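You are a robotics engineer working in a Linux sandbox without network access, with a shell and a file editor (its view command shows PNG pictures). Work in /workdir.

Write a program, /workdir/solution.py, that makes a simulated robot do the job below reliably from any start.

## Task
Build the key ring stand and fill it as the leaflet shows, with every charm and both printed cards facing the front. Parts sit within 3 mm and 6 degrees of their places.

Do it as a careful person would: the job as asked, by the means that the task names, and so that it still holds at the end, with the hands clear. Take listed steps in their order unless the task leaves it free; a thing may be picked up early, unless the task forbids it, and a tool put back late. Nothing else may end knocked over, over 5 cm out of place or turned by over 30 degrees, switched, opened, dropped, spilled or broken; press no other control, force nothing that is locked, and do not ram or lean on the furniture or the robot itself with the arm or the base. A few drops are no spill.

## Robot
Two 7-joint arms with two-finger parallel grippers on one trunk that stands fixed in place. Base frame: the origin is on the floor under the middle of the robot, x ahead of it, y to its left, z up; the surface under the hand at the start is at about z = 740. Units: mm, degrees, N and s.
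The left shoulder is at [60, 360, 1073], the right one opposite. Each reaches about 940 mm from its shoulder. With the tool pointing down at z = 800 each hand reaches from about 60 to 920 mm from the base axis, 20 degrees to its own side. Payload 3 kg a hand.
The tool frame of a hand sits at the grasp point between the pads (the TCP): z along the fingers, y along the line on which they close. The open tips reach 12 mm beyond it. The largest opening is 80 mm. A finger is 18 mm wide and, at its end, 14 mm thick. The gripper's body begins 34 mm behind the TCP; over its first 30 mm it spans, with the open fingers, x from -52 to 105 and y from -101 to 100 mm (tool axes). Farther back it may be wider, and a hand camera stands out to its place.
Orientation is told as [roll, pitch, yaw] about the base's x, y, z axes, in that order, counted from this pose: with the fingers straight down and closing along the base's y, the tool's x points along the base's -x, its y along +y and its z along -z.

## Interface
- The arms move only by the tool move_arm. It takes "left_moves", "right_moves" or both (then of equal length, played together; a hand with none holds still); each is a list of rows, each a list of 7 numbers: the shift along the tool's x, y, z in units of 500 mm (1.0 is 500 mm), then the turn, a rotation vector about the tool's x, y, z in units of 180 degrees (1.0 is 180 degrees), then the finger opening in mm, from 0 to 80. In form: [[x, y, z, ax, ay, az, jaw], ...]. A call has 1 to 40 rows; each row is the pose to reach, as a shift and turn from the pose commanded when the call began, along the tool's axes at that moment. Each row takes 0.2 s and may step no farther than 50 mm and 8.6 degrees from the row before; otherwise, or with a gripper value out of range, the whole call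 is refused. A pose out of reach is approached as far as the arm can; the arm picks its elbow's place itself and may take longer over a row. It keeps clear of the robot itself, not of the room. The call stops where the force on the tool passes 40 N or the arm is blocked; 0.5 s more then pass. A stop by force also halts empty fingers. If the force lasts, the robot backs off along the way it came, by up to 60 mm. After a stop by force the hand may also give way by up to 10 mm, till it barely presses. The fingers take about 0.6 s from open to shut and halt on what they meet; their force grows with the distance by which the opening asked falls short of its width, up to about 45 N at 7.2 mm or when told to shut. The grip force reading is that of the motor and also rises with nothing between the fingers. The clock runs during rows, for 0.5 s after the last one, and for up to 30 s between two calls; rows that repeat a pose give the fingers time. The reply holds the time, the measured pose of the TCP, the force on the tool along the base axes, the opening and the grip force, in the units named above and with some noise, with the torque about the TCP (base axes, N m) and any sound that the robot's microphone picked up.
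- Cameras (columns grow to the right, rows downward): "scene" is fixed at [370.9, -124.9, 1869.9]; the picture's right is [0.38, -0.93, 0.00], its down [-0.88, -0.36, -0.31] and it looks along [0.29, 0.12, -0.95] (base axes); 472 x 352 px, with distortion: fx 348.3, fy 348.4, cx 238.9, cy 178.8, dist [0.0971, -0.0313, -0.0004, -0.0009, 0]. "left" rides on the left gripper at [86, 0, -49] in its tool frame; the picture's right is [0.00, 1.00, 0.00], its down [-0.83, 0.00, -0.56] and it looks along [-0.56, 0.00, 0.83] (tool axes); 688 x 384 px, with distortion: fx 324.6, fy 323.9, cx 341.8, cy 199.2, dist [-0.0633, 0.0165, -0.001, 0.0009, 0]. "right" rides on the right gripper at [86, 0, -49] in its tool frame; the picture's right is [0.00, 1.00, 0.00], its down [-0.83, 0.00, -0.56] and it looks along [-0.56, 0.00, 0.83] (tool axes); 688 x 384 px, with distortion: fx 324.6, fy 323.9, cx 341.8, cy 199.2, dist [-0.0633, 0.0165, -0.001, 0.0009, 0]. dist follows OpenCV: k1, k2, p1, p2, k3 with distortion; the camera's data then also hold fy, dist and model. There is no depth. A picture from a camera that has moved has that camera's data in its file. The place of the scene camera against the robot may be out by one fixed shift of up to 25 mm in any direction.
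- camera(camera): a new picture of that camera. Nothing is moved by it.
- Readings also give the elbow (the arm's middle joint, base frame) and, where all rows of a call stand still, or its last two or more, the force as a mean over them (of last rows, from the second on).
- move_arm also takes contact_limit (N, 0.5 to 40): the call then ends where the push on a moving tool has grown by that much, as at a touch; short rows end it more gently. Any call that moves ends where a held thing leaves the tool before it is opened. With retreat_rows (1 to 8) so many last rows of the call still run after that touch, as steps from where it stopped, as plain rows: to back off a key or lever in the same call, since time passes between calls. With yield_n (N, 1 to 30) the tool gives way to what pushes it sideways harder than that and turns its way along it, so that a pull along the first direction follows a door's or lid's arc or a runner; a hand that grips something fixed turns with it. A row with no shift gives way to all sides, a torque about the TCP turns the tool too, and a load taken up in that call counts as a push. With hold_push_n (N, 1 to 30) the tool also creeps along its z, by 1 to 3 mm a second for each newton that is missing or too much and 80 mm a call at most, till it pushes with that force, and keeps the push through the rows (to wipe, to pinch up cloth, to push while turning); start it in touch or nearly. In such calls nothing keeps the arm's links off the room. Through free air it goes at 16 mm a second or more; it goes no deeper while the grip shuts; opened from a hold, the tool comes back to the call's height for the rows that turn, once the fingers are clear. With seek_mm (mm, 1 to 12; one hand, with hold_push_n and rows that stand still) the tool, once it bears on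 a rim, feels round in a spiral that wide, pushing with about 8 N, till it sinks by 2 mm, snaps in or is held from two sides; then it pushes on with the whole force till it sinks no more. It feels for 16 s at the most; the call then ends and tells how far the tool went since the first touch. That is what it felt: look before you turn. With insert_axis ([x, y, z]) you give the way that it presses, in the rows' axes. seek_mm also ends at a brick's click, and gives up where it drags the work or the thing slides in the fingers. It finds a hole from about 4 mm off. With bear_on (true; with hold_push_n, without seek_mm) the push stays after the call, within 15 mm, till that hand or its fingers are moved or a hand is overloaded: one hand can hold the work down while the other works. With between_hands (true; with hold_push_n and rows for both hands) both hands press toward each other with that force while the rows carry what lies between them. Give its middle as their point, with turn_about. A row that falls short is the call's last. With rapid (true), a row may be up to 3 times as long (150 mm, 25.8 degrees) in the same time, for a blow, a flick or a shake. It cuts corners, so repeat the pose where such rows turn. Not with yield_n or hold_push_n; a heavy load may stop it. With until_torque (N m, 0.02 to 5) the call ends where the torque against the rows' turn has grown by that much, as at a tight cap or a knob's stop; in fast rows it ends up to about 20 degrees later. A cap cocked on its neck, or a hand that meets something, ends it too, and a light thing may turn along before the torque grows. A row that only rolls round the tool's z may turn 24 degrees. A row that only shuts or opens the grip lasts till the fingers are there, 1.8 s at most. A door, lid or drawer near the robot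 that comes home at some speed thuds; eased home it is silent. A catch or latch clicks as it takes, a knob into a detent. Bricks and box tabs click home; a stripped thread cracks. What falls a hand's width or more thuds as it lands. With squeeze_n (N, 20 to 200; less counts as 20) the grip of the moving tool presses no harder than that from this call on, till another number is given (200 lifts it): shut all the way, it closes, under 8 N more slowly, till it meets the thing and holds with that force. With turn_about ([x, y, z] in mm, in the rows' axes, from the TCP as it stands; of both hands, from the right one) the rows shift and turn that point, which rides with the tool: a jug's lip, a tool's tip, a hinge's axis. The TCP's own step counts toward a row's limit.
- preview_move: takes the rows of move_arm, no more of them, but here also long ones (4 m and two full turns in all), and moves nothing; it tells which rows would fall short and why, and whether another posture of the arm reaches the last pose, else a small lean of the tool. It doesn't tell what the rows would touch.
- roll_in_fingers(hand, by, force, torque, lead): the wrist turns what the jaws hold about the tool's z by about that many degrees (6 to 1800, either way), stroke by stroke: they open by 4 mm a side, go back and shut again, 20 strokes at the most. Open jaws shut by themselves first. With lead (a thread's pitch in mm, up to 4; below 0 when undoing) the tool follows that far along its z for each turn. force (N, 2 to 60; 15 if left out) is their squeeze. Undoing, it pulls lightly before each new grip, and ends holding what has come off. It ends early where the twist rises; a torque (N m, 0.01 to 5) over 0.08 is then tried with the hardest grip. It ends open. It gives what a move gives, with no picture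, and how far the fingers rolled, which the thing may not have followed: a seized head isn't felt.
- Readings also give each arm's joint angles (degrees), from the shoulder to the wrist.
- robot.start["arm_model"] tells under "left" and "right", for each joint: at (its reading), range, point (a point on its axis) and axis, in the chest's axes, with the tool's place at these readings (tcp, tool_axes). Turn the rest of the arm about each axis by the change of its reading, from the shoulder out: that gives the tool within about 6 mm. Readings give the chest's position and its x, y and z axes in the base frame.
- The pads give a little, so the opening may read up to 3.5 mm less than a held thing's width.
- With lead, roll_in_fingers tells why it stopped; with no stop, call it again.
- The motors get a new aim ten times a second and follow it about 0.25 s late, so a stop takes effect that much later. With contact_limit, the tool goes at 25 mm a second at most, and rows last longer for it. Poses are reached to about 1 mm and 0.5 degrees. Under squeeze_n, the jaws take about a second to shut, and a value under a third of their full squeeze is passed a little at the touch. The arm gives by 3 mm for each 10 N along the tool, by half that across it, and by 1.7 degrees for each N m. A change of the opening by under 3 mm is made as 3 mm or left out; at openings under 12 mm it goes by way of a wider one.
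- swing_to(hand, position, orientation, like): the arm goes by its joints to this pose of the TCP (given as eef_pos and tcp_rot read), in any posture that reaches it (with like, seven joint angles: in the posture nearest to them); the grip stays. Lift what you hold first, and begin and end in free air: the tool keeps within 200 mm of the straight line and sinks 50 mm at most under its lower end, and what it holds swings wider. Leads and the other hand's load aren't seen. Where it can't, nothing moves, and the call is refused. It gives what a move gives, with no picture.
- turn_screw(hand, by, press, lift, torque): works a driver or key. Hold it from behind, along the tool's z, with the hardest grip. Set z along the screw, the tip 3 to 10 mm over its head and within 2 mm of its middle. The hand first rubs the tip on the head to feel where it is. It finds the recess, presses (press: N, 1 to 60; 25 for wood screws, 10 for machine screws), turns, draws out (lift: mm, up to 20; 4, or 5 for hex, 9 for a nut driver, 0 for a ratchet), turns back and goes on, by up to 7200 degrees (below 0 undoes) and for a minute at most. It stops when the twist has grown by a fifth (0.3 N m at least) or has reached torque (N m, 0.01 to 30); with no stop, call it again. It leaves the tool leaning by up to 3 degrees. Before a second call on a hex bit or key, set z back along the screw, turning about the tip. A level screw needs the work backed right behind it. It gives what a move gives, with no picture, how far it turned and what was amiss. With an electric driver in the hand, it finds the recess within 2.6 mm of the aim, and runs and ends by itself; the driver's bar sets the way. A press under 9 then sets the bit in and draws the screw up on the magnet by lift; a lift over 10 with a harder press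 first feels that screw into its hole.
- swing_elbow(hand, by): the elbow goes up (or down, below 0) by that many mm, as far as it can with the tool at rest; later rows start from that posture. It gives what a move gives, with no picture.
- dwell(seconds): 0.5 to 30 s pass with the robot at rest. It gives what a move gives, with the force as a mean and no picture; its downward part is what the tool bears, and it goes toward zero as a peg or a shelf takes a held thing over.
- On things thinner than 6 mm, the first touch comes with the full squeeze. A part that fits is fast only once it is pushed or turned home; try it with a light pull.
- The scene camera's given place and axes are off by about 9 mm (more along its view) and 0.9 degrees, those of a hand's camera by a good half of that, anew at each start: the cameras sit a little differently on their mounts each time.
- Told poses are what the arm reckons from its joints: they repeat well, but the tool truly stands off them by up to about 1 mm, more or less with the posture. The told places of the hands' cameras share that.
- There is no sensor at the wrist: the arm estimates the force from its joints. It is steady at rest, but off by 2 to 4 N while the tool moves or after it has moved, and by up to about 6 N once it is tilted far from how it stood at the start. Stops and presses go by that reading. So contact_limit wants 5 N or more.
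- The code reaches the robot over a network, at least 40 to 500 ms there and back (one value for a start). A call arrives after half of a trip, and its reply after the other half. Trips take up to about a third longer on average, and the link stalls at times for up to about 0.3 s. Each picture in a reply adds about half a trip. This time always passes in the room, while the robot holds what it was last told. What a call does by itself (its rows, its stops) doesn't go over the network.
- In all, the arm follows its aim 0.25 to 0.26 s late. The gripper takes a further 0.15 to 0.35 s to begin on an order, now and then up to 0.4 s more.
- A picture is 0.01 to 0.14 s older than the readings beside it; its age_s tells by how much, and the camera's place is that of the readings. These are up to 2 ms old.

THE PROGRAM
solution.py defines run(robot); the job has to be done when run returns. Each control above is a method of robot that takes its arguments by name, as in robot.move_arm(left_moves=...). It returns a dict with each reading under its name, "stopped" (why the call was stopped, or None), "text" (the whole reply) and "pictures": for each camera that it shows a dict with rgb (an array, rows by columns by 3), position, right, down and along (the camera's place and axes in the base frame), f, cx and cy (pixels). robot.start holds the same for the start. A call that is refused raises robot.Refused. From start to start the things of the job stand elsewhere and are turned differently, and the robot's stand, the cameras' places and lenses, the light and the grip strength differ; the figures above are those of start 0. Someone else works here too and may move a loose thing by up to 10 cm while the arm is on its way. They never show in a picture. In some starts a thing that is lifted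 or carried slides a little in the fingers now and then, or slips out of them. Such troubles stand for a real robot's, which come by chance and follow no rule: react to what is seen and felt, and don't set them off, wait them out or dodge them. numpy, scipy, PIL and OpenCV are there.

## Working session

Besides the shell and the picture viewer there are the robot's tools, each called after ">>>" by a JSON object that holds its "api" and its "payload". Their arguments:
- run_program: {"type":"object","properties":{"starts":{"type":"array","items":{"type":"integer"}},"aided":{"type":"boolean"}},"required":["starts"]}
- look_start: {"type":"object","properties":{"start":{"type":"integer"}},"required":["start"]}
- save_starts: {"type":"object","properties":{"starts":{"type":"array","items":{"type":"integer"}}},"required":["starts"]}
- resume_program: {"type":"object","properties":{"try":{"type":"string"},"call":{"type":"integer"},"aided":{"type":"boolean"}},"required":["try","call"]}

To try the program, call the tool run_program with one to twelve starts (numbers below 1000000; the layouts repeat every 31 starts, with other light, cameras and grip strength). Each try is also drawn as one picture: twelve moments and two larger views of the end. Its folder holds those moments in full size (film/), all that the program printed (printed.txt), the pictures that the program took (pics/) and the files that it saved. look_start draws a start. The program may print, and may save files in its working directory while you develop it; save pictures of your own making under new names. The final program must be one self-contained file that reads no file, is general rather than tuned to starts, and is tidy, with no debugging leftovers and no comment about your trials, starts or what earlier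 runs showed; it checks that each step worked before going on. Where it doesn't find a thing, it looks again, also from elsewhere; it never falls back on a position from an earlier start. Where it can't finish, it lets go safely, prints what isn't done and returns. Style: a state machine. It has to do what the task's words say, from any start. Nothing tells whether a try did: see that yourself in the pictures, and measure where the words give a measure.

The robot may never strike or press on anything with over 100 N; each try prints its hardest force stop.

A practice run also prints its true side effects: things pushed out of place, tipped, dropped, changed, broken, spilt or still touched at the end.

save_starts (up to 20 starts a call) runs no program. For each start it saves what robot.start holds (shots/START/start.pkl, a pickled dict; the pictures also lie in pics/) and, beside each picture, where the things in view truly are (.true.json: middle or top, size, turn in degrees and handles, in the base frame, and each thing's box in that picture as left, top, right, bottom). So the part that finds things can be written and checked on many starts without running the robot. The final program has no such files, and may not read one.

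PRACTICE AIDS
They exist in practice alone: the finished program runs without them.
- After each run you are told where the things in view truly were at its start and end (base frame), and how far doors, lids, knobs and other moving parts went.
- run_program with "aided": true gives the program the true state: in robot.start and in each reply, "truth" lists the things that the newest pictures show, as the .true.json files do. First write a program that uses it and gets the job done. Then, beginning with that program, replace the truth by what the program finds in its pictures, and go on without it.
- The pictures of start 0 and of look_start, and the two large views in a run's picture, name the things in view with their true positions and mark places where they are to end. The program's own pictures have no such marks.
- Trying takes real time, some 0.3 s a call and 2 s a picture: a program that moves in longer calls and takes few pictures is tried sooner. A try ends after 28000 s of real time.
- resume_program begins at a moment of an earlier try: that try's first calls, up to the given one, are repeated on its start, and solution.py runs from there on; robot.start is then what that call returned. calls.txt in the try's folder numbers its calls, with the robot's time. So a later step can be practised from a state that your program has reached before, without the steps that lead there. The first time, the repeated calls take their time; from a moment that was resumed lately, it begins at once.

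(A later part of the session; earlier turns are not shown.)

```bash
cd /workdir && cat src/j_job.py | sed -n 1,360p
```

```text
# --------------------------------------------------------------------------- the state machine

LOOSE = [3, 3, 0.7, 0.15, 0.15, 1.0]             # doubts: mm along and degrees about x, y, z
ON_AN_EDGE = [2, 3, 1, 0.5, 2, 1]
IN_SEAT = [0.8, 0.8, 0.5, 0.3, 0.5, 0.3]
ASKEW = [1.5, 1.5, 3, 2, 2, 1]
IN_FINGERS = [0.6, 0.3, 0.6, 0.15, 0.3, 0.15]
SLID = [4, 0.3, 4, 0.15, 3, 0.15]
CAMERA = [4, 4, 8, 0.5, 0.5, 0.5]
WELL_SEEN, IN_PLACE, SEATED = 0.65, 0.78, 0.55   # share of the edges that a good fit meets: afar, near by, in the stand
MOST_SETBACKS, MOST_DRAGS = 12, 10
SEARCH_SPOTS = np.array(list(itertools.product((600.0, 780.0), np.arange(-400, 401, 160.0))))
ALOFT = 1050.0                                   # over this height a hand is clear of everything
EMPTY = 0.25                                     # opening of shut fingers that hold nothing


class State(Enum):
    SURVEY = "survey"
    CHOOSE = "choose"
    TAKE = "take"
    DRAG = "drag"
    HOIST = "hoist"
    SET_IN = "set_in"
    CHECK = "check"
    RETREAT = "retreat"
    SEARCH = "search"
    RECOVER = "recover"
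    PICK_UP = "pick_up"
    EXAMINE = "examine"
    REGRIP = "regrip"
    HAND_OVER = "hand_over"
    INSPECT = "inspect"
    FINISH = "finish"


def lean_of(part):
    return CARD_LEAN if part.shape is KEY_RING else 0


def resting_height(part):
    return BOARD_Z - min(low[2] for low, _ in part.shape.bulk)


def levelled(part, place=None):
    """The pose of a part that stands flat on the board at this place, or at its own."""
    place = part.pose if place is None else place
    return pose(*place[:2, 3], resting_height(part), yaw=heading(place))


class Job:
    """Each state is a method that does one step and names the next state."""

    def __init__(self, robot):
        self.arms = self.left, self.right = Arm(robot, "left"), Arm(robot, "right")
        self.refusal = robot.Refused
        self.parts, self.seats = [], []
        self.missing, self.just_found, self.failed = [], [], []
        self.rack_drawn = False
        self.base = self.rack = self.board = self.site = self.plan = self.relay = None
        self.setbacks = self.drags = 0

    def run(self):
        state = State.SURVEY
        while state is not None:
            try:
                state = getattr(self, state.value)()
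            except (Trouble, self.refusal) as trouble:
                state = self.after_trouble(state, trouble)

    def after_trouble(self, state, trouble):
        """A held part gets a second try and is then put back; an empty hand draws back and plans anew."""
        print(f"{state.value}: {trouble}")
        self.setbacks += 1
        plan = self.plan
        if state is State.FINISH:
            return None
        if state is State.SURVEY:
            return State.SURVEY if self.setbacks < 4 else State.FINISH
        if state in (State.CHOOSE, State.INSPECT) or self.setbacks > MOST_SETBACKS:
            return State.FINISH
        if state in (State.CHECK, State.RECOVER):
            return state
        if not plan.part.held:
            self.failed.append(plan.key)
            return State.CHOOSE if state is State.RETREAT else State.RETREAT
        if plan.arm.gap < EMPTY:
            return State.RECOVER
        plan.attempts += 1
        if state in (State.PICK_UP, State.EXAMINE, State.REGRIP, State.HAND_OVER):
            return State.REGRIP if plan.attempts < 5 else State.FINISH
        if plan.attempts == 1 and plan.part.shape in CARDS:
            return State.EXAMINE
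        if plan.attempts == 2:
            self.failed.append(plan.key)
            plan.seat = plan.part.origin
        return State.SET_IN if plan.attempts < 5 else State.FINISH

    # ---- getting about

    def travel(self, arm, goal, jaw=None):
        """Brings the arm to the goal, with the other one out of its way."""
        holding = self.held_by(arm) is not None
        self.park(self.other(arm))
        if not holding and (abs(arm.joints[2]) > 33 or arm.aim[2, 2] > -0.25):
            self.park(arm)
        arm.move(*plan_route(arm, self.parts, goal, arm.gap if holding else max(arm.gap, jaw or 0)), jaw=jaw)

    def rise(self, arm):
        """Brings the arm up into free air."""
        if arm.aim[2, 3] < ALOFT:
            arm.move(*plan_route(arm, self.parts, tool(640, 240 * arm.sign, ALOFT + 10), arm.gap))

    def park(self, arm):
        """Going by the joints also undoes the elbow's creeping sideways as the wrist turns to and fro."""
        if distance_between(arm.aim, arm.rest) > 20:
            self.rise(arm)
            if not arm.swing(arm.rest):
                arm.move((arm.rest, FAST))

    def other(self, arm):
        return self.right if arm is self.left else self.left

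    def held_by(self, arm):
        return next((part for part in self.parts if part.carrier is arm.grasp), None)

    def family(self, part):
        return [other for other in self.parts if other.rides_on(part)]

    # ---- measuring

    def add(self, *arguments, **named):
        self.parts.append(Part(*arguments, **named))
        return self.parts[-1]

    def measure(self, picture, root):
        """Fits a loose thing and what stands on it anew; tells whether it is still about where it was."""
        before = root.local
        if root.shape is RAIL and tilt(before) > 4:
            doubt = ON_AN_EDGE
        else:
            doubt, root.local = LOOSE, levelled(root)
        fit([picture], self.parts, {root: doubt})
        enough = IN_PLACE - (0.15 if root in self.just_found else 0)
        self.just_found = []
        if support([picture], self.parts, self.family(root), play=1.0) >= enough:
            return True
        root.local = before
        self.missing = [part for part in self.loose() if part.shape is root.shape]
        return False

    def loose(self):
        """The things on the board that are still needed."""
        return [part for part in self.parts
                if part.carrier is None and not part.fallen and (part.shape in (BASE, RAIL) or len(self.family(part)) > 1)]

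    def refit(self, picture, part, near, far):
        """Fits a part that has some play, near where it was and farther off; returns how good either fit is.

        The second one is kept only if it is plainly the better.
        """
        before, qualities, places = part.local, [], []
        seen = self.family(part) if part.shape is None else [part]
        for doubt, search in ((near, False), (far, True)):
            part.local = before
            fit([picture], self.parts, {part: doubt}, search=search)
            qualities.append(support([picture], self.parts, seen))
            places.append(part.local)
        part.local = places[qualities[1] > qualities[0] + 0.15]
        return qualities

    def seen_pose(self, picture, part):
        """Where one picture shows a part that stands in a seat, and how well."""
        nominal = part.local
        quality = max(self.refit(picture, part, IN_SEAT, ASKEW))
        seen, part.local = part.pose, nominal
        return seen, quality

    def locate(self, pictures, part, region, last_known=False):
        """Searches the region for a missing thing, perhaps at its last place first; tells whether it was found."""
        others = [other.pose for other in self.parts if other.shape is part.shape and other not in self.missing]
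        before = part.local

        def free(place):
            return not any((np.abs((inv(other) @ place)[:2, 3]) < (20, 200)).all() for other in others)

        def trials():
            if last_known:
                yield levelled(part), IN_PLACE
            for guess in candidates(pictures, PATTERNS[part.shape], region, 5):
                yield guess, WELL_SEEN

        for guess, enough in trials():
            if free(guess) and settle(pictures, self.parts, part, guess) >= enough and free(part.pose):
                self.missing.remove(part)
                return True
        part.local = before
        return False

    # ---- states

    def survey(self):
        """Looks over the table, calibrates both cameras on the kit, and finds every part."""
        pictures = {arm: [] for arm in self.arms}
        shift = (0, 35, -35)[self.setbacks % 3]
        for x, aside, z, yaw in ((540, 270, 1040, 0), (690, 175, 1010, 50), (690, 175, 1010, -20),
                                 (690, 175, 1010, -90), (690, 175, 1010, -160)):
            paths = {}
            for arm in self.arms:
                goal, arm.jaw = tool(x + shift, aside * arm.sign - 25, z - shift / 2, yaw=yaw * arm.sign), 14
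                paths[arm] = arm.path((goal, FAST)) + [goal]
            drive(paths)
            for arm in self.arms:
                pictures[arm].append(arm.look())
        self.parts = []
        self.base = self.add("base", BASE, np.eye(4))
        guess = candidates(sum(pictures.values(), []), PATTERNS[BASE], TABLE, 1)[0]
        for arm in self.arms:
            self.base.local = guess
            fit(pictures[arm], self.parts, {self.base: [4, 4, 0.3, 0.05, 0.05, 1.5]}, CAMERA)
        if settle(pictures[self.right], self.parts, self.base, self.base.local) < WELL_SEEN:
            raise Trouble("the base is not to be seen")
        self.find_kit(pictures)
        for arm in self.arms:
            roots = {part: LOOSE for part in self.parts if part.shape in (BASE, HOLDER, RACK)}
            for root in roots:
                root.local = levelled(root)
            if overhang(self.board, [self.base.pose])[0] > 16:
                roots[self.base] = ASKEW
            fit(pictures[arm], self.parts, roots, CAMERA, search=False)
        self.tell_colours(pictures[self.left])
        self.left.wall = self.rack.pose[1, 3] + RACK_TO_WALL
        self.site = building_site(self.base, self.board, self.parts, self.left)
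        self.seats = leaflet(self.base)
        return State.CHOOSE

    def find_kit(self, pictures):
        holder = self.add("parts holder", HOLDER, np.eye(4))
        for y in (90, 20):
            self.add("side", SIDE, pose(0, y), holder)
        self.add("post", POST, pose(0, -60, yaw=90), holder)
        self.rack = self.add("card rack", RACK, np.eye(4))
        cards = [("sign", SIGN, 0), ("price card", PRICE_CARD, 0)] + 12 * [("key ring", KEY_RING, CARD_LEAN)]
        for (name, shape, lean), (x, y, _) in zip(cards, RACK_SLOTS):
            self.add(name, shape, pose(x, y, 2), self.rack, lean)
        self.missing = [holder, self.rack, *(self.add("rail", RAIL, np.eye(4)) for _ in STEPS)]
        for part in list(self.missing):
            order = self.arms if part is self.rack else self.arms[::-1]
            if not any(self.locate(pictures[arm], part, TABLE) for arm in order):
                raise Trouble(f"the {part.name} is not to be seen")
        self.board = self.add("board", BOARD, levelled(self.rack) @ RACK_TO_BOARD)

    def tell_colours(self, pictures):
        """Names each key ring after the colour of its card; there are three of each."""
        rings = [part for part in self.parts if part.shape is KEY_RING]
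        colours = [face_colour(pictures, self.parts, ring) for ring in rings]
        if any(colour is None for colour in colours):
            raise Trouble("not every key ring is to be seen")
        names = [name for name in CARD_COLOURS for _ in STEPS]
        misfit = np.linalg.norm(np.array(colours)[:, None] - [CARD_COLOURS[name] for name in names], axis=2)
        for ring, index in zip(rings, linear_sum_assignment(misfit ** 2)[1]):
            ring.name = names[index]

    def due(self):
        """The empty seats that wait for no other."""
        return [seat for seat in self.seats if seat.part is None and all(earlier.part for earlier in seat.after)]

    def choose(self):
        """Picks the next errand."""
        due = self.due()
        if not due:
            return State.INSPECT
        if self.base_is_caught():
            due = [min(due, key=lambda seat: seat.pose[0, 3] if seat.wants == "side" else np.inf)]
        self.plan = self.plan_for_base(4, 10) if len(self.family(self.base)) == 2 else None
        fallen = [part.name for part in self.parts if part.fallen]
        for name in sorted(dict.fromkeys(seat.wants for seat in due), key=lambda name: name not in fallen):
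            self.plan = self.plan or self.plan_for([seat for seat in due if seat.wants == name])
        self.plan = (self.plan or self.plan_for_base(2.5, 6) or self.plan_for_rack(due[0])
                     or best_plan(self.parts, transfers(self.arms, self.offered_for(due[0]), [None]), self.failed))
        if self.plan is None:
            raise Trouble(f"no way to put in the {due[0].label}")
        if self.plan.part.fallen:
            return State.PICK_UP if self.plan.part in self.just_found else State.RECOVER
        return State.TAKE

    def base_is_caught(self):
        return overhang(self.board, [self.base.pose])[0] > 16 and self.base.pose[0, 3] < self.site[0] - 12

    def plan_for_base(self, degrees, distance):
        """With a side or a rail for a handle, the base is turned to face the robot and drawn near."""
        (x, y), yaw = self.base.pose[:2, 3], heading(self.base.pose)
        if self.drags >= MOST_DRAGS or (abs(yaw) < degrees and np.linalg.norm(self.site - (x, y)) < distance):
            return None
        self.drags += 1
        ways = ([level_way((x, y, yaw), (x + 40, y, yaw))] if self.base_is_caught() else
                ways_to_site(self.base, self.board, self.parts, self.site))
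        handles = [part for part in self.family(self.base) if part.shape in (SIDE, RAIL)]
        return plan_drag(self.arms, self.parts, handles, ways)

    def offered_for(self, seat):
        """The parts that could go into a seat; one that waits in the stand for a new grip comes first."""
        seated = [other.part for other in self.seats]
        offered = [part for part in self.parts if part.name == seat.wants and part not in seated]
        return [part for part in offered if part.root is self.base] or offered

    def plan_for(self, seats):
        """A fallen part goes first; a part that cannot go straight into its seat goes by way of another."""
        offered, halfway = self.offered_for(seats[0]), seats[0].by_way_of
        fallen, tidy = ([part for part in offered if part.fallen is wanted] for wanted in (True, False))
        choices = [transfers(self.arms, fallen, seats), *(pick_ups(self.arms, self.parts, part) for part in fallen),
                   *(scoops(self.arms, self.parts, part) for part in fallen if part.shape in CARDS),
                   transfers(self.arms, tidy, seats),
                   transfers(self.arms, [part for part in tidy if halfway and part.root is not self.base], [halfway])]
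        return next(filter(None, (best_plan(self.parts, options, self.failed) for options in choices)), None)

    def plan_for_rack(self, seat):
        """A rack with a card that is out of reach is drawn a little nearer by a card in its middle."""
        if self.rack_drawn or not any(part.root is self.rack for part in self.offered_for(seat)):
            return None
        self.rack_drawn = True
        x, y = self.rack.pose[:2, 3]
        yaw = heading(self.rack.pose)
        cards = sorted(self.family(self.rack)[1:], key=lambda card: abs(card.local[1, 3]) + card.local[0, 3] / 10)
        return plan_drag(self.arms, self.parts, cards[:2], [level_way((x, y, yaw), (x - 35, y, yaw))])

    def take(self):
        """Looks at the part from close by, grips it and, unless it is a handle, lifts it out."""
        plan = self.plan
        arm, part, planned = plan.arm, plan.part, plan.taking
        self.travel(arm, backed_off(planned, 30), jaw=plan.opening)
        picture = arm.look()
        if not self.measure(picture, part.root):
            return State.SEARCH
        if distance_between(plan.taking, planned) > 5 or angle_between(plan.taking, planned) > 3:
            return State.CHOOSE
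        target = plan.taking
        firm = part if part.shape in (SIDE, POST, RAIL) else part.carrier
        if firm.carrier is not None:
            target = self.seen_pose(picture, firm)[0] @ inv(firm.pose) @ target
        part.origin = self.place_of(part)
        self.close_on(plan, target)
        if plan.drag:
            return State.HOIST if part.root is self.base and self.base_is_caught() else State.DRAG
        self.book(plan, target)
        arm.move((raised(target, SEAT_DEPTH + HOVER), SLOW))
        return State.SET_IN if plan.seat else State.REGRIP

    def close_on(self, plan, target):
        arm, play = plan.arm, 1.35 + plan.part.fallen * plan.grip.width / 4
        entry = plan.entry if plan.sweep else target
        arm.move((backed_off(entry, 20), CAREFUL), (entry, SLOW))
        if plan.sweep:
            arm.move(*((place, CREEP) for place in plan.sweep))
        arm.move(jaw=0)
        if arm.gap < EMPTY or abs(arm.gap + 0.65 - plan.grip.width) > play:
            raise Trouble(f"the fingers did not close on the {plan.part.name}")

    def book(self, plan, target):
        """From now on the part counts as held by the plan's arm, whose fingers have shut near the target."""
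        local = inv(plan.grip.pose)
```

```bash
cd /workdir && cat src/j_job.py | sed -n 360,700p
```

```text
        local = inv(plan.grip.pose)
        local[[0, 2], 3] += (inv(plan.arm.pose) @ target)[[0, 2], 3]
        plan.arm.grasp.local = np.eye(4)
        plan.part.put(local, plan.arm.grasp)
        self.plan = replace(plan, turn=0)

    def place_of(self, part):
        """A seat that stands for the place where a part is now."""
        label = f"{part.name} in its former place"
        if part.carrier is None:
            return Seat(label, part.name, levelled(part))
        return Seat(label, part.name, part.local @ tipped(-part.lean), Seat(label, "", None, part=part.carrier))

    def drag(self):
        """Slides a carrier over the board by the part that stands in it, a stretch at a time."""
        arm, carrier, way = self.plan.arm, self.plan.part.root, self.plan.drag
        square, gap = inv(levelled(carrier)) @ arm.aim, arm.gap
        hold, twisted = raised(square, 2), False
        while way and arm.gap < gap + 10:
            count = 2 if twisted else 4
            place, way = way[:count][-1], way[count:]
            if arm.margin(place @ hold) < 0:
                break
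            arm.move((place @ hold, SLOW))
            carrier.local = place
            if twisted or arm.gap > gap + 0.6:
                self.follow_twist(arm, carrier, square, arm.gap - gap)
                hold, twisted = inv(carrier.pose) @ arm.aim, arm.gap > gap + 0.6
            if np.linalg.norm(arm.force[:2]) > 12:
                break
        return self.end_drag(arm, carrier)

    def hoist(self):
        """Feet that hang over the board's edge would catch on it: the handle, canted in its slot, lifts them."""
        arm, start = self.plan.arm, self.plan.arm.aim
        foot = pose(*self.plan.part.pose[:3, 3]) @ pose(z=-SEAT_DEPTH / 2)
        canted = foot @ pose(pitch=7.5) @ inv(foot) @ start
        shift = self.plan.drag[-1] @ inv(self.base.pose)
        arm.move((canted, CREEP), (raised(canted, 5), CREEP), (shift @ raised(canted, 5), SLOW), (shift @ start, CREEP))
        self.base.local = self.plan.drag[-1]
        return self.end_drag(arm, self.base)

    def end_drag(self, arm, carrier):
        self.let_go(self.plan)
        if self.measure(arm.look(), carrier):
            return State.CHOOSE
        self.missing = self.loose()
        return State.SEARCH

    def follow_twist(self, arm, carrier, hold, pried):
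        """A dragged thing lags behind by as much as it pries the fingers open; a picture tells which way."""
        picture, results = arm.look(), []
        for way in (1, -1):
            carrier.local = levelled(carrier, arm.pose @ pose(yaw=way * (1.5 + 3.1 * max(pried, 0))) @ inv(hold))
            fit([picture], self.parts, {carrier: [4, 4, 1, 0.5, 0.5, 2]})
            results.append((support([picture], self.parts, [carrier], play=1.0), carrier.local))
        carrier.local = levelled(carrier, max(results, key=lambda result: result[0])[1])

    def let_go(self, plan, by=30):
        plan.arm.move(jaw=max(plan.opening, min(plan.arm.gap + 5, 80)))
        plan.arm.move((backed_off(plan.arm.aim, by), CAREFUL))

    def set_in(self):
        """Carries the held part over its seat, measures both, feels the part in and lets it go."""
        arm, part, seat = self.plan.arm, self.plan.part, self.plan.seat
        host, before = seat.host and seat.host.part, seat.pose
        self.travel(arm, raised(seat.pose @ inv(arm.grasp.local @ part.local), seat.depth + HOVER))
        picture = self.look_holding(arm)
        if host and not self.measure(picture, host.root):
            return State.SEARCH
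        if distance_between(seat.pose, before) > 5:
            return State.SET_IN
        target = self.seen_pose(picture, host)[0] @ seat.local if host and host.carrier else seat.pose
        unmoved, slid = self.refit(picture, arm.grasp, IN_FINGERS, SLID)
        if part.shape in CARDS and not self.plan.examined and unmoved < max(0.62, slid - 0.07):
            return State.EXAMINE
        if not self.feel_in(arm, target @ inv(arm.grasp.local @ part.local), seat):
            raise Trouble(f"the {seat.label} does not go in")
        part.put(seat.local, host, lean_of(part))
        self.let_go(self.plan)
        return State.CHECK

    def look_holding(self, arm, *watched):
        picture = arm.look(*watched)
        if self.plan.part.held and self.plan.arm.gap < EMPTY:
            raise Trouble(f"the {self.plan.part.name} is gone from the fingers")
        return picture

    def feel_in(self, arm, goal, seat):
        """Lowers the part a little past the rim, circles there until it sinks, and pushes it home."""
        def height():
            return arm.pose[2, 3] - goal[2, 3]

        arm.move((raised(goal, seat.depth + 2.5), SLOW))
        aim = pose(*(arm.aim - arm.pose)[:2, 3] / 2) @ goal
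        pressing = raised(aim, seat.depth - 5.5)
        arm.move((pressing, CREEP))
        for radius in self.plan.handling.circles:
            if seat.depth - 3.8 < height() < seat.depth + 2:
                drive({arm: [pose(yaw=angle) @ pose(radius) @ pose(yaw=-angle) @ pressing
                             for angle in range(0, 361, 45)] + [pressing]})
        if height() <= seat.depth - 3.8:
            for push in (2.5, 6) if not seat.drop else (-seat.drop,):
                arm.move((raised(aim, -push), CREEP))
                if height() < 2:
                    break
            if height() < seat.drop + 2.5 or (self.plan.attempts and height() < seat.depth / 2):
                arm.move((raised(aim, height() - 0.3), SLOW))
                return True
        arm.move((raised(aim, seat.depth + HOVER), SLOW))
        return False

    def check(self):
        """Makes sure from a picture that the part sits in its seat; for a card only one from the front will do."""
        arm, part, seat = self.plan.arm, self.plan.part, self.plan.seat
        if seat is part.origin and part.root is not self.base:
            return State.CHOOSE
        at_a_glance = part.shape not in CARDS and self.astray(arm.look(), [part]) == []
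        if not at_a_glance and self.astray(self.front_view(arm, part.middle[2]), [part]):
            return State.RECOVER
        self.tick_off(seat, part)
        return State.CHOOSE

    def tick_off(self, seat, part):
        if seat in self.due():
            seat.part = part
            print(f"{seat.label} is in")

    def front_view(self, arm, height):
        """A picture of the stand from the front that shows what is at this height."""
        self.travel(arm, arm.within_reach(levelled(self.base) @ tool(-170, 0, max(230, height - DECK_Z + 130), pitch=-25)))
        return arm.look()

    def astray(self, picture, parts):
        """Those parts of the stand that the picture does not show in their seats."""
        self.measure(picture, self.base)
        sights = [(part, *self.seen_pose(picture, part)) for part in parts]
        return [part for part, seen, quality in sights if quality < SEATED
                or distance_between(seen, part.pose) > 3.5 or angle_between(seen, part.pose) > 5]

    def retreat(self):
        """Takes an empty hand back from whatever it met; a part that was not between the fingers is looked for."""
        missed = self.plan.arm.jaw == 0 and not self.plan.drag
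        self.let_go(self.plan)
        return State.RECOVER if missed else State.CHOOSE

    def search(self):
        """Looks for things that are no longer where they were, first near those places, then all over."""
        pictures, sought = [], list(self.missing)
        holding = self.plan.arm if self.held_by(self.plan.arm) else None
        for attempt, (back, aside, yaw) in enumerate(((50, 0, 0), (0, 60, -90), (120, 120, -45), (120, -120, 0))):
            seen_from = []
            for x, y in sorted((part.pose[:2, 3] for part in self.missing), key=lambda place: place[1]):
                if all(abs(y - other) > 150 for other in seen_from):
                    seen_from.append(y)
                    arm = holding or (self.left if y > -100 else self.right)
                    view = tool(x - back, y + aside * arm.sign, 1080 if holding else 1030, yaw=yaw * arm.sign)
                    self.travel(arm, arm.within_reach(view))
                    pictures.append(self.look_holding(arm))
            for part in list(self.missing):
                near = np.clip(part.pose[:2, 3] + [[-130], [130]], *TABLE)
                self.locate(pictures, part, near if attempt < 2 else TABLE, last_known=True)
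            if not self.missing:
                self.just_found = sought
                return State.SET_IN if holding else State.CHOOSE
        raise Trouble(f"the {self.missing[0].name} is not to be found")

    def recover(self):
        """Looks for a fallen part: where it was last, where it came from and was to go, and then all over."""
        part = self.plan.part
        seats = [seat for seat in (part.origin, self.plan.seat) if seat and seat.host]
        expected = [seat.pose @ tipped(lean_of(part)) for seat in seats] + [part.pose]
        last, origin = part.middle[:2], part.origin.pose[:2, 3]
        back = np.clip(origin - last, -40, 40) if part.held else 0
        part.put(part.pose, None, fallen=True)
        others, seen_from = [other for other in self.parts if other is not part], []
        for spot in (last + back, origin, *(place[:2, 3] for place in expected), *SEARCH_SPOTS):
            if all(np.linalg.norm(spot - other) > 70 for other in seen_from):
                seen_from.append(spot)
                if self.find_near(spot, part, others, expected):
                    break
        else:
            print(f"the {part.name} is not to be found")
            self.parts = others
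            return State.CHOOSE
        self.just_found = [part]
        for seat, place in zip(seats, expected):
            if part.shape.coincide(place, part.pose, 4) and (part.shape not in CARDS or angle_between(place, part.pose) < 30):
                part.put(seat.local, seat.host.part, lean_of(part))
                self.tick_off(seat, part)
        return State.CHOOSE

    def find_near(self, spot, part, others, expected):
        """Looks at a spot from four sides; tells whether the fallen part lies there."""
        arm, size, pictures = self.left if spot[1] > -100 else self.right, np.ptp(part.shape.points, axis=0).max(), []
        part.local = pose(z=-ENDLESS)
        for yaw in (65, -20, -105, -190):
            view = arm.within_reach(tool(*spot, 940 if size < 150 else 1000, yaw=yaw * arm.sign))
            while room(obstacles(others), [view], 14)[0] < 20:
                view = arm.within_reach(raised(view, 15))
            self.travel(arm, view, jaw=14)
            pictures.append(arm.look())
        fit(pictures, others, {other: LOOSE for other in others if other.carrier is None}, search=False)
        reach = 100 + size / 2
        region = np.array([[*(spot - reach), TABLE_Z - 5], [*(spot + reach), 1000]])
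        found = find_fallen(pictures, self.parts, part, region, expected) >= WELL_SEEN
        if found and part.shape in CARDS:
            face_forward(part, sum(lettering(picture, self.parts, part) for picture in pictures))
        return found

    def pick_up(self):
        """Takes a fallen part as it lies."""
        plan, self.just_found = self.plan, []
        target = plan.taking
        self.travel(plan.arm, backed_off(plan.entry, 30), jaw=plan.opening)
        plan.arm.look()
        self.close_on(plan, target)
        self.book(plan, target)
        plan.arm.move((raised(target, SEAT_DEPTH + HOVER), SLOW))
        return State.EXAMINE if plan.part.shape in CARDS else State.REGRIP

    def examine(self):
        """Shows both faces of a held card to the other camera, to tell its place in the fingers and its front."""
        arm, part = self.plan.arm, self.plan.part
        looker, shown = self.other(arm), MEETING @ tool(y=60 * arm.sign, roll=-50 * arm.sign)
        view = tool(pitch=-30, yaw=90 * arm.sign)
        view[:3, 3] = apply(shown, np.array([0, 0, 30])) - apply(view @ looker.mount, np.array([0, 0, 190]))
        self.park(looker)
        self.rise(arm)
        counts, places = 0, []
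        for spin in (0, 180):
            if not (arm.swing(shown @ pose(yaw=spin)) and (spin or looker.swing(view))):
                raise Trouble(f"the {part.name} cannot be shown to the other hand")
            picture = self.look_holding(looker, arm)
            if find_in_fingers(picture, self.parts, part) < WELL_SEEN:
                raise Trouble(f"the {part.name} is not to be made out in the fingers")
            counts = counts + lettering(picture, self.parts, part)
            places.append(to_vector(arm.grasp.local))
        arm.grasp.local = from_vector(np.mean(places, axis=0))
        face_forward(part, counts)
        self.plan.examined = True
        looker.move((backed_off(view, 60), FAST))
        return State.REGRIP

    def regrip(self):
        """Goes on to the seat if the grip allows that; otherwise the other hand is to take the part over."""
        plan, part = self.plan, self.plan.part
        plan = self.plan = replace(plan, grip=Grip(inv(part.pose) @ plan.arm.pose, plan.grip.width, 0))
        due = [seat for seat in self.due() if seat.wants == part.name]
        for seats in (due, [seat.by_way_of for seat in due if seat.by_way_of]):
            setting = best_plan(self.parts, settings(plan, seats), self.failed)
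            if setting:
                self.plan = replace(setting, attempts=plan.attempts, examined=plan.examined)
                self.book(self.plan, plan.arm.pose)
                self.park(self.other(plan.arm))
                if plan.arm.aim[2, 3] > ALOFT:
                    seated = setting.seat.pose @ setting.grip.pose
                    plan.arm.swing(plan.arm.within_reach(raised(seated, MEETING[2, 3] - seated[2, 3])))
                return State.SET_IN
        self.relay = plan_hand_over(plan, self.arms, self.parts, due + [seat.by_way_of for seat in due if seat.by_way_of], self.failed)
        if self.relay is None:
            raise Trouble(f"no way to grip the {part.name} anew")
        return State.HAND_OVER

    def hand_over(self):
        """Both hands meet in free air, and the empty one takes the part from the other."""
        giving, taking = self.plan, self.relay
        self.failed.append(taking.key)
        self.park(taking.arm)
        self.rise(giving.arm)
        for place in meetings(giving, taking):
            if all(plan.arm.swing(place @ backed_off(plan.hold, STAND_OFF)) for plan in (giving, taking)):
                break
        else:
            raise Trouble(f"the hands cannot meet at the {giving.part.name}")
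        giving.arm.move((place @ giving.hold, CAREFUL))
        try:
            taking.arm.move((backed_off(taking.taking, 30), CAREFUL), jaw=taking.opening)
            self.look_holding(taking.arm, giving.arm)
            target = taking.taking
            self.close_on(taking, target)
            self.book(replace(taking, attempts=giving.attempts), target)
        finally:
            self.let_go(taking if self.plan is giving else giving, STAND_OFF)
        return State.REGRIP

    def inspect(self):
        """Looks the finished stand over from the front; a card that is not in its seat after all is sought again."""
        doubted = [seat.part for seat in self.seats]
        for height in (DECK_Z, DECK_Z + 200):
            doubted = self.astray(self.front_view(self.left, height), doubted)
        for seat in self.seats:
            if seat.part in doubted and seat.part.shape in CARDS and self.setbacks < MOST_SETBACKS:
                self.plan, seat.part = replace(self.plan, part=seat.part, seat=seat), None
                self.setbacks += 4
                return State.RECOVER
        for part in doubted:
            print(f"a {part.name} may not be fully home")
        return State.FINISH

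    def set_down(self, arm, part):
        """Lays a part that will go in nowhere on a free spot of the board."""
        hold, solids = inv(arm.pose) @ part.pose, obstacles(self.parts, arm)
        height = BOARD_Z + 4 + max(apply(hold, part.shape.points)[:, 2].max(), 12)
        spots = [tool(x, y, height, yaw=yaw) for x in (600, 680, 760) for y in range(-400, 401, 40) for yaw in (0, 90)]
        spots = [spot for spot in spots if arm.margin(spot) > 10]
        spot = spots[room(solids, [raised(spot, 15) for spot in spots], 80, [(hold, part.shape.bulk)]).argmax()]
        self.rise(arm)
        self.travel(arm, raised(spot, HOVER))
        arm.move((spot, CREEP))
        part.put(part.pose, None, fallen=True)
        self.let_go(self.plan)

    def finish(self):
        for arm in self.arms:
            part = self.held_by(arm)
            if part:
                self.set_down(arm, part)
            self.park(arm)
        undone = [seat.label for seat in self.seats if seat.part is None]
        print("not done: " + ", ".join(undone) if undone or not self.seats else "the stand is built and filled")


def run(robot):
    Job(robot).run()
```

```bash
cd /workdir && cat src/e_stray.py src/f_arms.py
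```

```text
# -------------------------------------------------------------------- finding a thing that fell

DEBUG = False
class Traces:
    """The edges in a picture that no known part accounts for, as a field and as pairs of rays."""

    def __init__(self, picture, parts):
        self.picture, self.eye = picture, picture.camera[:3, 3]
        occluders, unknown = picture.occluders(parts), np.ones(picture.rgb.shape[:2], np.float32)
        known = [Edges(picture, part, occluders) for part in parts]
        self.known, self.shown = np.vstack([edges.points for edges in known]), np.concatenate([edges.hits() for edges in known])
        for pixel in picture.project(self.known)[0]:
            cv2.circle(unknown, np.rint(pixel).astype(int).tolist(), 2, 0, -1)
        self.unknown = unknown
        unknown[picture.fingers_row:] = 0
        du, dv = picture.slopes
        doubled = np.dstack([(du * du - dv * dv).sum(2), (2 * du * dv).sum(2)])     # twice the edge's angle
        contrast = np.maximum(np.sqrt(np.linalg.norm(doubled, axis=2)) - 1.0, 0)
        self.field = cv2.GaussianBlur(unit(doubled) * (unknown * contrast / (contrast + 5))[..., None], (0, 0), 1.3)
        detector = cv2.createLineSegmentDetector(cv2.LSD_REFINE_STD, 0.8, 0.6, 1.0)
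        segments = np.vstack([detector.detect(np.ascontiguousarray(picture.rgb[..., k], np.uint8))[0].reshape(-1, 2, 2)
                              for k in range(3)])
        segments = segments[np.linalg.norm(segments[:, 1] - segments[:, 0], axis=1) > 14]
        segments = segments[sample(unknown, np.linspace(segments[:, 0], segments[:, 1], 12)).mean(0) > 0.55]
        self.rays = picture.rays(segments)

    def verdict(self, parts, part):
        """Of the part's edge points in view that no other edge lies near: how many are met, and how many there are.

        A known edge that the part would hide counts as one of them, and as met if it is missing.
        """
        edges = Edges(self.picture, part, self.picture.occluders(parts))
        own = sample(self.unknown, edges.pixels[None])[0] > 0.5 if len(edges.points) else []
        behind = Solids([(part.pose, part.shape.boxes)]).hide(self.known, self.eye)
        return np.array([edges.hits()[own].sum() + (~self.shown[behind]).sum() / 2, np.sum(own) + behind.sum() / 2])

    def evidence(self, points, along):
        """How plainly an edge in the given direction runs through each point of a table of points."""
        pixels, inside = self.picture.project(points)
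        du, dv = np.moveaxis(unit(self.picture.project(points + 0.5 * along)[0] - pixels), -1, 0)
        field = np.concatenate([sample(self.field, pixels[k:k + 30000]) for k in range(0, len(pixels), 30000)])
        return inside * (field[..., 0] * (dv * dv - du * du) - field[..., 1] * 2 * du * dv)


def stray_lines(traces, region, count=80):
    """The ends of straight edges in the region that two pictures show and the others bear out."""
    lines, sources = [], []
    for first, second in itertools.permutations(traces, 2):
        planes = [unit(np.cross(trace.rays[:, 0], trace.rays[:, 1])) for trace in (first, second)]
        depths = planes[1] @ (second.eye - first.eye) / (first.rays @ planes[1].T + 1e-12)
        ends = np.swapaxes(first.eye + depths[..., None] * first.rays[:, :, None], 1, 2)
        spans = (second.rays[:, 0] * second.rays[:, 1]).sum(1)
        valid = (np.einsum("abk,bek->abe", unit(ends.mean(2) - second.eye), second.rays) > spans[:, None]).all(2)
        valid &= ((ends > region[0]) & (ends < region[1])).all((2, 3)) & (np.abs(planes[0] @ planes[1].T) < 0.97)
        valid &= np.linalg.norm(ends[:, :, 1] - ends[:, :, 0], axis=2) > 15
        lines.extend(ends[valid])
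        sources.extend((first, segment) for segment in np.nonzero(valid)[0])
    if not lines:
        return []
    lines, kept, used = np.array(lines), [], set()
    points, ways = np.linspace(lines[:, 0], lines[:, 1], 12, axis=1), unit(lines[:, 1:] - lines[:, :1])
    for index in np.argsort(-sum(np.maximum(trace.evidence(points, ways).mean(1), 0) ** 0.5 for trace in traces)):
        line = lines[index]
        if sources[index] not in used and len(kept) < count and all(
                np.abs(line - other[::way]).max() > 3 for other in kept for way in (1, -1)):
            kept.append(line)
        used.add(sources[index])
    return kept


def line_frame(start, end):
    """A frame at the start of a line with its x along it."""
    hinge = np.cross([1, 0, 0], unit(end - start) + [0, 1e-6, 0])
    return from_vector(np.r_[start, unit(hinge) * np.degrees(np.arccos(unit(end - start)[0]))])


def swept_poses(shape, lines):
    """The poses in which an edge of the shape ends where one of the lines does, at every roll about it."""
    rolls, poses = np.array([pose(roll=angle) for angle in range(0, 360, 3)]), []
    for strand in np.flatnonzero(np.bincount(shape.strand) > 6):
        points = shape.points[shape.strand == strand]
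        edge = points[[0, -1]] + np.outer([-1, 1], points[1] - points[0])
        for line, way, own_way in itertools.product(lines, (1, -1), (1, -1)):
            if 0.55 < np.linalg.norm(line[1] - line[0]) / np.linalg.norm(edge[1] - edge[0]) < 1.08:
                poses.extend(line_frame(*line[::way]) @ rolls @ inv(line_frame(*edge[::own_way])))
    return np.array(poses).reshape(-1, 4, 4)


def find_in_fingers(picture, parts, card):
    """Fits a held card that may have turned far between the pads; returns how well the picture bears it out."""
    grasp, results = card.carrier, []
    before = grasp.local
    for turn in sorted(range(-96, 97, 12), key=abs):
        grasp.local = pose(z=6, pitch=turn) @ pose(z=-6) @ before
        fit([picture], parts, {grasp: [3, 0.4, 3, 0.2, 4, 0.2]})
        results.append((support([picture], parts, [card]), grasp.local))
        if results[-1][0] > 0.85:
            break
    quality, grasp.local = max(results, key=lambda result: result[0])
    return quality


def flips(shape):
    """The four ways round in which a card takes up the same room."""
    return [pose(*shape.middle) @ pose(roll=roll, yaw=yaw) @ pose(*-shape.middle) for roll in (0, 180) for yaw in (0, 180)]


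def lettering(picture, parts, card):
    """For each way round: how many points of the card's line of print show ink, and how many are in view."""
    half_width, low, high = CARDS[card.shape]
    spots = grid_probes(0, [-1.2], np.linspace(-half_width, half_width, 40), np.linspace(low, high, 6))[:, :3]
    either_way = [Part(card.name, card.shape, card.pose @ flip) for flip in flips(card.shape)]
    eye, occluders, counts = picture.camera[:3, 3], picture.occluders(parts + either_way), []
    contrast = np.linalg.norm(np.dstack(picture.slopes), axis=2) / (cv2.blur(picture.rgb.sum(2), (15, 15)) + 60)
    for flip in flips(card.shape):
        points = apply(card.pose @ flip, spots)
        pixels, clear = picture.project(points)
        clear &= unit(points - eye) @ (card.pose @ flip)[:3, 0] > 0.35
        clear &= ~np.any([occluders.hide(apply(card.pose @ flip, spots + [0, y, z]), eye)
                          for y in (-2, 2) for z in (-2, 2)], axis=0)
        counts.append([(clear & (sample(contrast, pixels[None])[0] > 0.03)).sum(), clear.sum()])
    return np.array(counts)


def face_forward(card, counts):
    """Books a card as lying the way round that its lettering shows; a face out of view may or may not be printed."""
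    options = [card.local @ flip for flip in flips(card.shape)]
    likely = (counts[:, 0] + 4) / (counts[:, 1] + 20) + [0.01 * option[2, 2] * card.fallen for option in options]
    card.local = options[likely.argmax()]


def lies_at_rest(part, others):
    """Whether a part touches something without lying inside it."""
    points = apply(part.pose, (part.shape.points - part.shape.middle) * 0.9 + part.shape.middle)
    buried = sum(other.shape.contains(apply(inv(other.pose), points + [0, 0, 1.5])) for other in others)
    return Solids([(part.pose, part.shape.bulk)]).clearances(obstacles(others)).min() < 4 and np.mean(buried > 0) < 0.3


def find_fallen(pictures, parts, part, region, expected):
    """Moves a part to the pose, of any tilt, in which the pictures show it; returns how well they do."""
    shape, others = part.shape, [other for other in parts if other is not part]
    traces = [Traces(picture, others) for picture in pictures]
    guesses = np.concatenate([expected, swept_poses(shape, stray_lines(traces, region))])
    for count, keep in ((14, 3000), (120, 3000)):
        some = np.random.default_rng(0).permutation(len(shape.points))[:count]
        points, along = (vectors[some] @ np.swapaxes(guesses[:, :3, :3], 1, 2) for vectors in (shape.points, shape.along))
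        points += guesses[:, None, :3, 3]
        scores = sum(trace.evidence(points, along).mean(1) for trace in traces) - 9 * (points[..., 2].min(1) < region[0, 2])
        guesses = guesses[np.argsort(-scores)[:keep]]
    distinct = list(expected)
    for guess in guesses:
        if len(distinct) < len(expected) + 6 and not any(shape.coincide(guess, other, 3) for other in distinct):
            distinct.append(guess)
    results = []
    for part.local in distinct:
        fit(pictures, parts, {part: [1.5, 1.5, 1.5, 2, 2, 2]})
        met, count = sum(trace.verdict(parts, part) for trace in traces) * [lies_at_rest(part, others), 1]
        results.append((met - 0.5 * count, met / max(count, 100), part.local))
        if DEBUG: print('   ', round(met), round(count), part.middle.round(), part.pose[:3, 0])
    _, quality, part.local = max(results, key=lambda result: result[0])
    return quality


# ---------------------------------------------------------------------------------------- arms

FAST, CAREFUL, SLOW, CREEP = 45.0, 20.0, 8.0, 2.5     # mm a row
ROW_TURN = 8.0                                        # degrees a row
ARM_SPAN, WRIST_BEHIND, WRIST_ASIDE = 719.0, 207.0, 88.0
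WRIST_RANGE = (-200.0, 110.0)
HAND_RADIUS = 106.0
REST_JOINTS = [0, -29, 0, 149, 0, 60, 0]


class Trouble(Exception):
    """Something did not go as planned; the state machine decides what comes next."""


class Stopped(Trouble):
    """A move was cut short."""


class Arm:
    """One arm: its readings, the pose it was last told, and what it can reach."""

    def __init__(self, robot, side):
        start = robot.start
        self.robot, self.side, self.sign = robot, side, 1 if side == "left" else -1
        self.model = {key: np.array(value, float) for key, value in start["arm_model"][side].items()}
        self.chest = pose(*start["chest position"])
        self.shoulder = apply(self.chest, self.model["point"][1])
        self.read(start)
        self.aim, self.jaw = self.pose, float(np.clip(self.gap, 0, 80))
        self.mount = inv(self.pose) @ told_pose(start["pictures"][side])
        self.grasp = Part("grasp", None, np.eye(4), self)     # carries the held part as it slides
        self.rest = tool(440, 345 * self.sign, 1060)
        self.wall = 530.0                                     # y of the wall at the table's left end

    def read(self, reply):
        self.pose = tool(*reply[f"{self.side}_eef_pos"], *reply[f"{self.side}_tcp_rot"])
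        self.gap = reply[f"{self.side}_finger_gap"]
        self.force = np.array(reply[f"{self.side}_wrist_force"])
        self.joints = reply[f"{self.side}_joint angles"]

    def fingers(self):
        """Where the fingers may block a view."""
        return self.pose, [corners + [[-1.5], [1.5]] for corners in hand_boxes(self.gap)[:6]]

    def look(self, *watched):
        """Lets the arms come to rest and takes a picture; later moves count from where they truly stand."""
        reply = self.robot.dwell(seconds=0.5)
        for arm in (self, *watched):
            arm.read(reply)
            arm.aim = arm.pose
        return Picture(self.robot.camera(camera=self.side)["pictures"][self.side], self, watched)

    def posed(self, angles):
        """The pose of the tool and the place of the elbow at these joint angles."""
        model, frames = self.model, [self.chest]
        turns = Rotation.from_rotvec(model["axis"] * (angles - model["at"])[:, None], degrees=True).as_matrix()
        for turn, point in zip(turns, model["point"]):
            frames.append(frames[-1] @ np.r_[np.c_[turn, point - turn @ point], [[0, 0, 0, 1]]])
        return frames[-1] @ frame_of(model["tcp"], *model["tool_axes"][1:]), apply(frames[3], model["point"][3])

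    def posture(self, target):
        """Joint angles that reach the pose with the elbow up and off the wall, or None."""
        def misfit(angles):
            hand, elbow = self.posed(angles)
            return np.r_[to_vector(inv(target) @ hand) * [1, 1, 1, 3, 3, 3],
                         max(self.sign * elbow[1] - 330, 0) / 20, (angles - REST_JOINTS)[:6] / 50]

        limits = self.model["range"].T + [[8], [-8]]
        guess = np.clip([*REST_JOINTS[:6], self.wrist_angle(target)], limits[0] + 1, limits[1] - 1)
        result = least_squares(misfit, guess, bounds=limits, max_nfev=40, ftol=1e-3)
        return result.x if np.abs(result.fun[:7]).max() < 1.5 else None

    def swing(self, target):
        """Goes to the pose by the joints; tells whether there is such a way."""
        turns = Rotation.from_matrix((target @ DOWNWARD)[:3, :3]).as_euler("xyz", degrees=True)
        posture = self.posture(target)
        if posture is None:
            return False
        try:
            reply = self.robot.swing_to(hand=self.side, position=target[:3, 3].tolist(),
                                        orientation=turns.tolist(), like=posture.tolist())
        except self.robot.Refused:
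            return False
        self.read(reply)
        self.aim = self.pose
        if reply["stopped"]:
            raise Stopped(reply["stopped"])
        return True

    def stretch_left(self, target):
        """By how many mm the arm could still stretch at this pose."""
        axis = target[:3, 2]
        away = target[:3, 3] - WRIST_BEHIND * axis - self.shoulder
        return ARM_SPAN - np.linalg.norm(away - WRIST_ASIDE * unit(away - (away @ axis) * axis))

    def wrist_angle(self, target):
        """About what the last joint reads at this pose, with the elbow up."""
        forearm = unit(target[:3, 3] - WRIST_BEHIND * target[:3, 2] - self.shoulder) - [0, 0, 0.55]
        x, y, _ = forearm @ target[:3, :3]
        return wrapped(45 - self.sign * np.degrees(np.arctan2(y, -x))) - 45

    def margin(self, target):
        """The stretch that is left, or a negative number where the wrist would be at its stop or at the wall."""
        free = WRIST_RANGE[0] < self.wrist_angle(target) < WRIST_RANGE[1] and self.from_wall(target) > 0
        return self.stretch_left(target) if free else -100.0

    def from_wall(self, target):
        return self.wall - HAND_RADIUS - target[1, 3] + min(WRIST_BEHIND * target[1, 2], 0)

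    def within_reach(self, target):
        """The pose itself, or one drawn toward the shoulder as far as is needed."""
        target = pose(y=min(self.from_wall(target), 0)) @ target
        inward = unit((self.shoulder - target[:3, 3]) * [1, 1, 0])
        while self.stretch_left(target) < 4 and (self.shoulder - target[:3, 3]) @ inward > 300:
            target = pose(*(3 * inward)) @ target
        return target

    def _coordinates(self, target):
        """Place, lean and twist of a pose, with the twist counted the way that the wrist can turn."""
        hinge = np.cross([0, 0, -1], target[:3, 2])
        lean = unit(hinge) * np.degrees(np.arctan2(np.linalg.norm(hinge), -target[2, 2]))
        twist = heading(from_vector(np.r_[0, 0, 0, -lean]) @ target @ DOWNWARD)
        dx, dy, _ = target[:3, 3] - self.shoulder
        rough = np.degrees(np.arctan2(dy, dx)) + self.sign * self.wrist_angle(target)
        return np.r_[target[:3, 3], lean[:2], rough + wrapped(twist - rough)]

    def between(self, start, end, step):
        """Poses from start (not included) to end, a step apart, and half that at either end."""
        first, last = self._coordinates(start), self._coordinates(end)
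        change = last - first
        if abs(wrapped(change[5])) < 40:
            change[5] = wrapped(change[5])
        turn = np.linalg.norm(change[3:5]) + abs(change[5])
        count = int(np.ceil(max(np.linalg.norm(change[:3]) / step, turn / ROW_TURN, 1e-3)))
        shares = np.r_[(np.arange(count) + 0.5) / count, 1] if count > 1 else [1]
        return [from_vector(np.r_[c[:5], 0]) @ tool(yaw=c[5]) for c in first + np.outer(shares, change)]

    def path(self, *legs):
        """The rows' poses for legs of (goal, step)."""
        poses = [self.aim]
        for goal, step in legs:
            poses += self.between(poses[-1], goal, step)
        return poses[1:]

    def move(self, *legs, jaw=None):
        self.jaw = self.jaw if jaw is None else jaw
        drive({self: self.path(*legs) or [self.aim]})


def drive(paths):
    """Plays the arms' paths together, and raises Stopped where they are not followed to the end."""
    robot, length = next(iter(paths)).robot, max(map(len, paths.values()))
    for first in range(0, length, 40):
        moves, ends = {}, {}
        for arm, path in paths.items():
            targets = [path[min(k, len(path) - 1)] for k in range(first, min(first + 40, length))]
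            steps = [to_vector(inv(arm.aim) @ target) / np.repeat([500, 180], 3) for target in targets]
            moves[f"{arm.side}_moves"] = [[*map(float, step), float(arm.jaw)] for step in steps]
            ends[arm] = targets[-1]
        reply = robot.move_arm(**moves)
        reason = reply["stopped"] or ("out of reach" if "out of reach" in reply["text"] else None)
        for arm in paths:
            arm.read(reply)
            arm.aim = arm.pose if reason else ends[arm]
        if reason:
            raise Stopped(reason)
```

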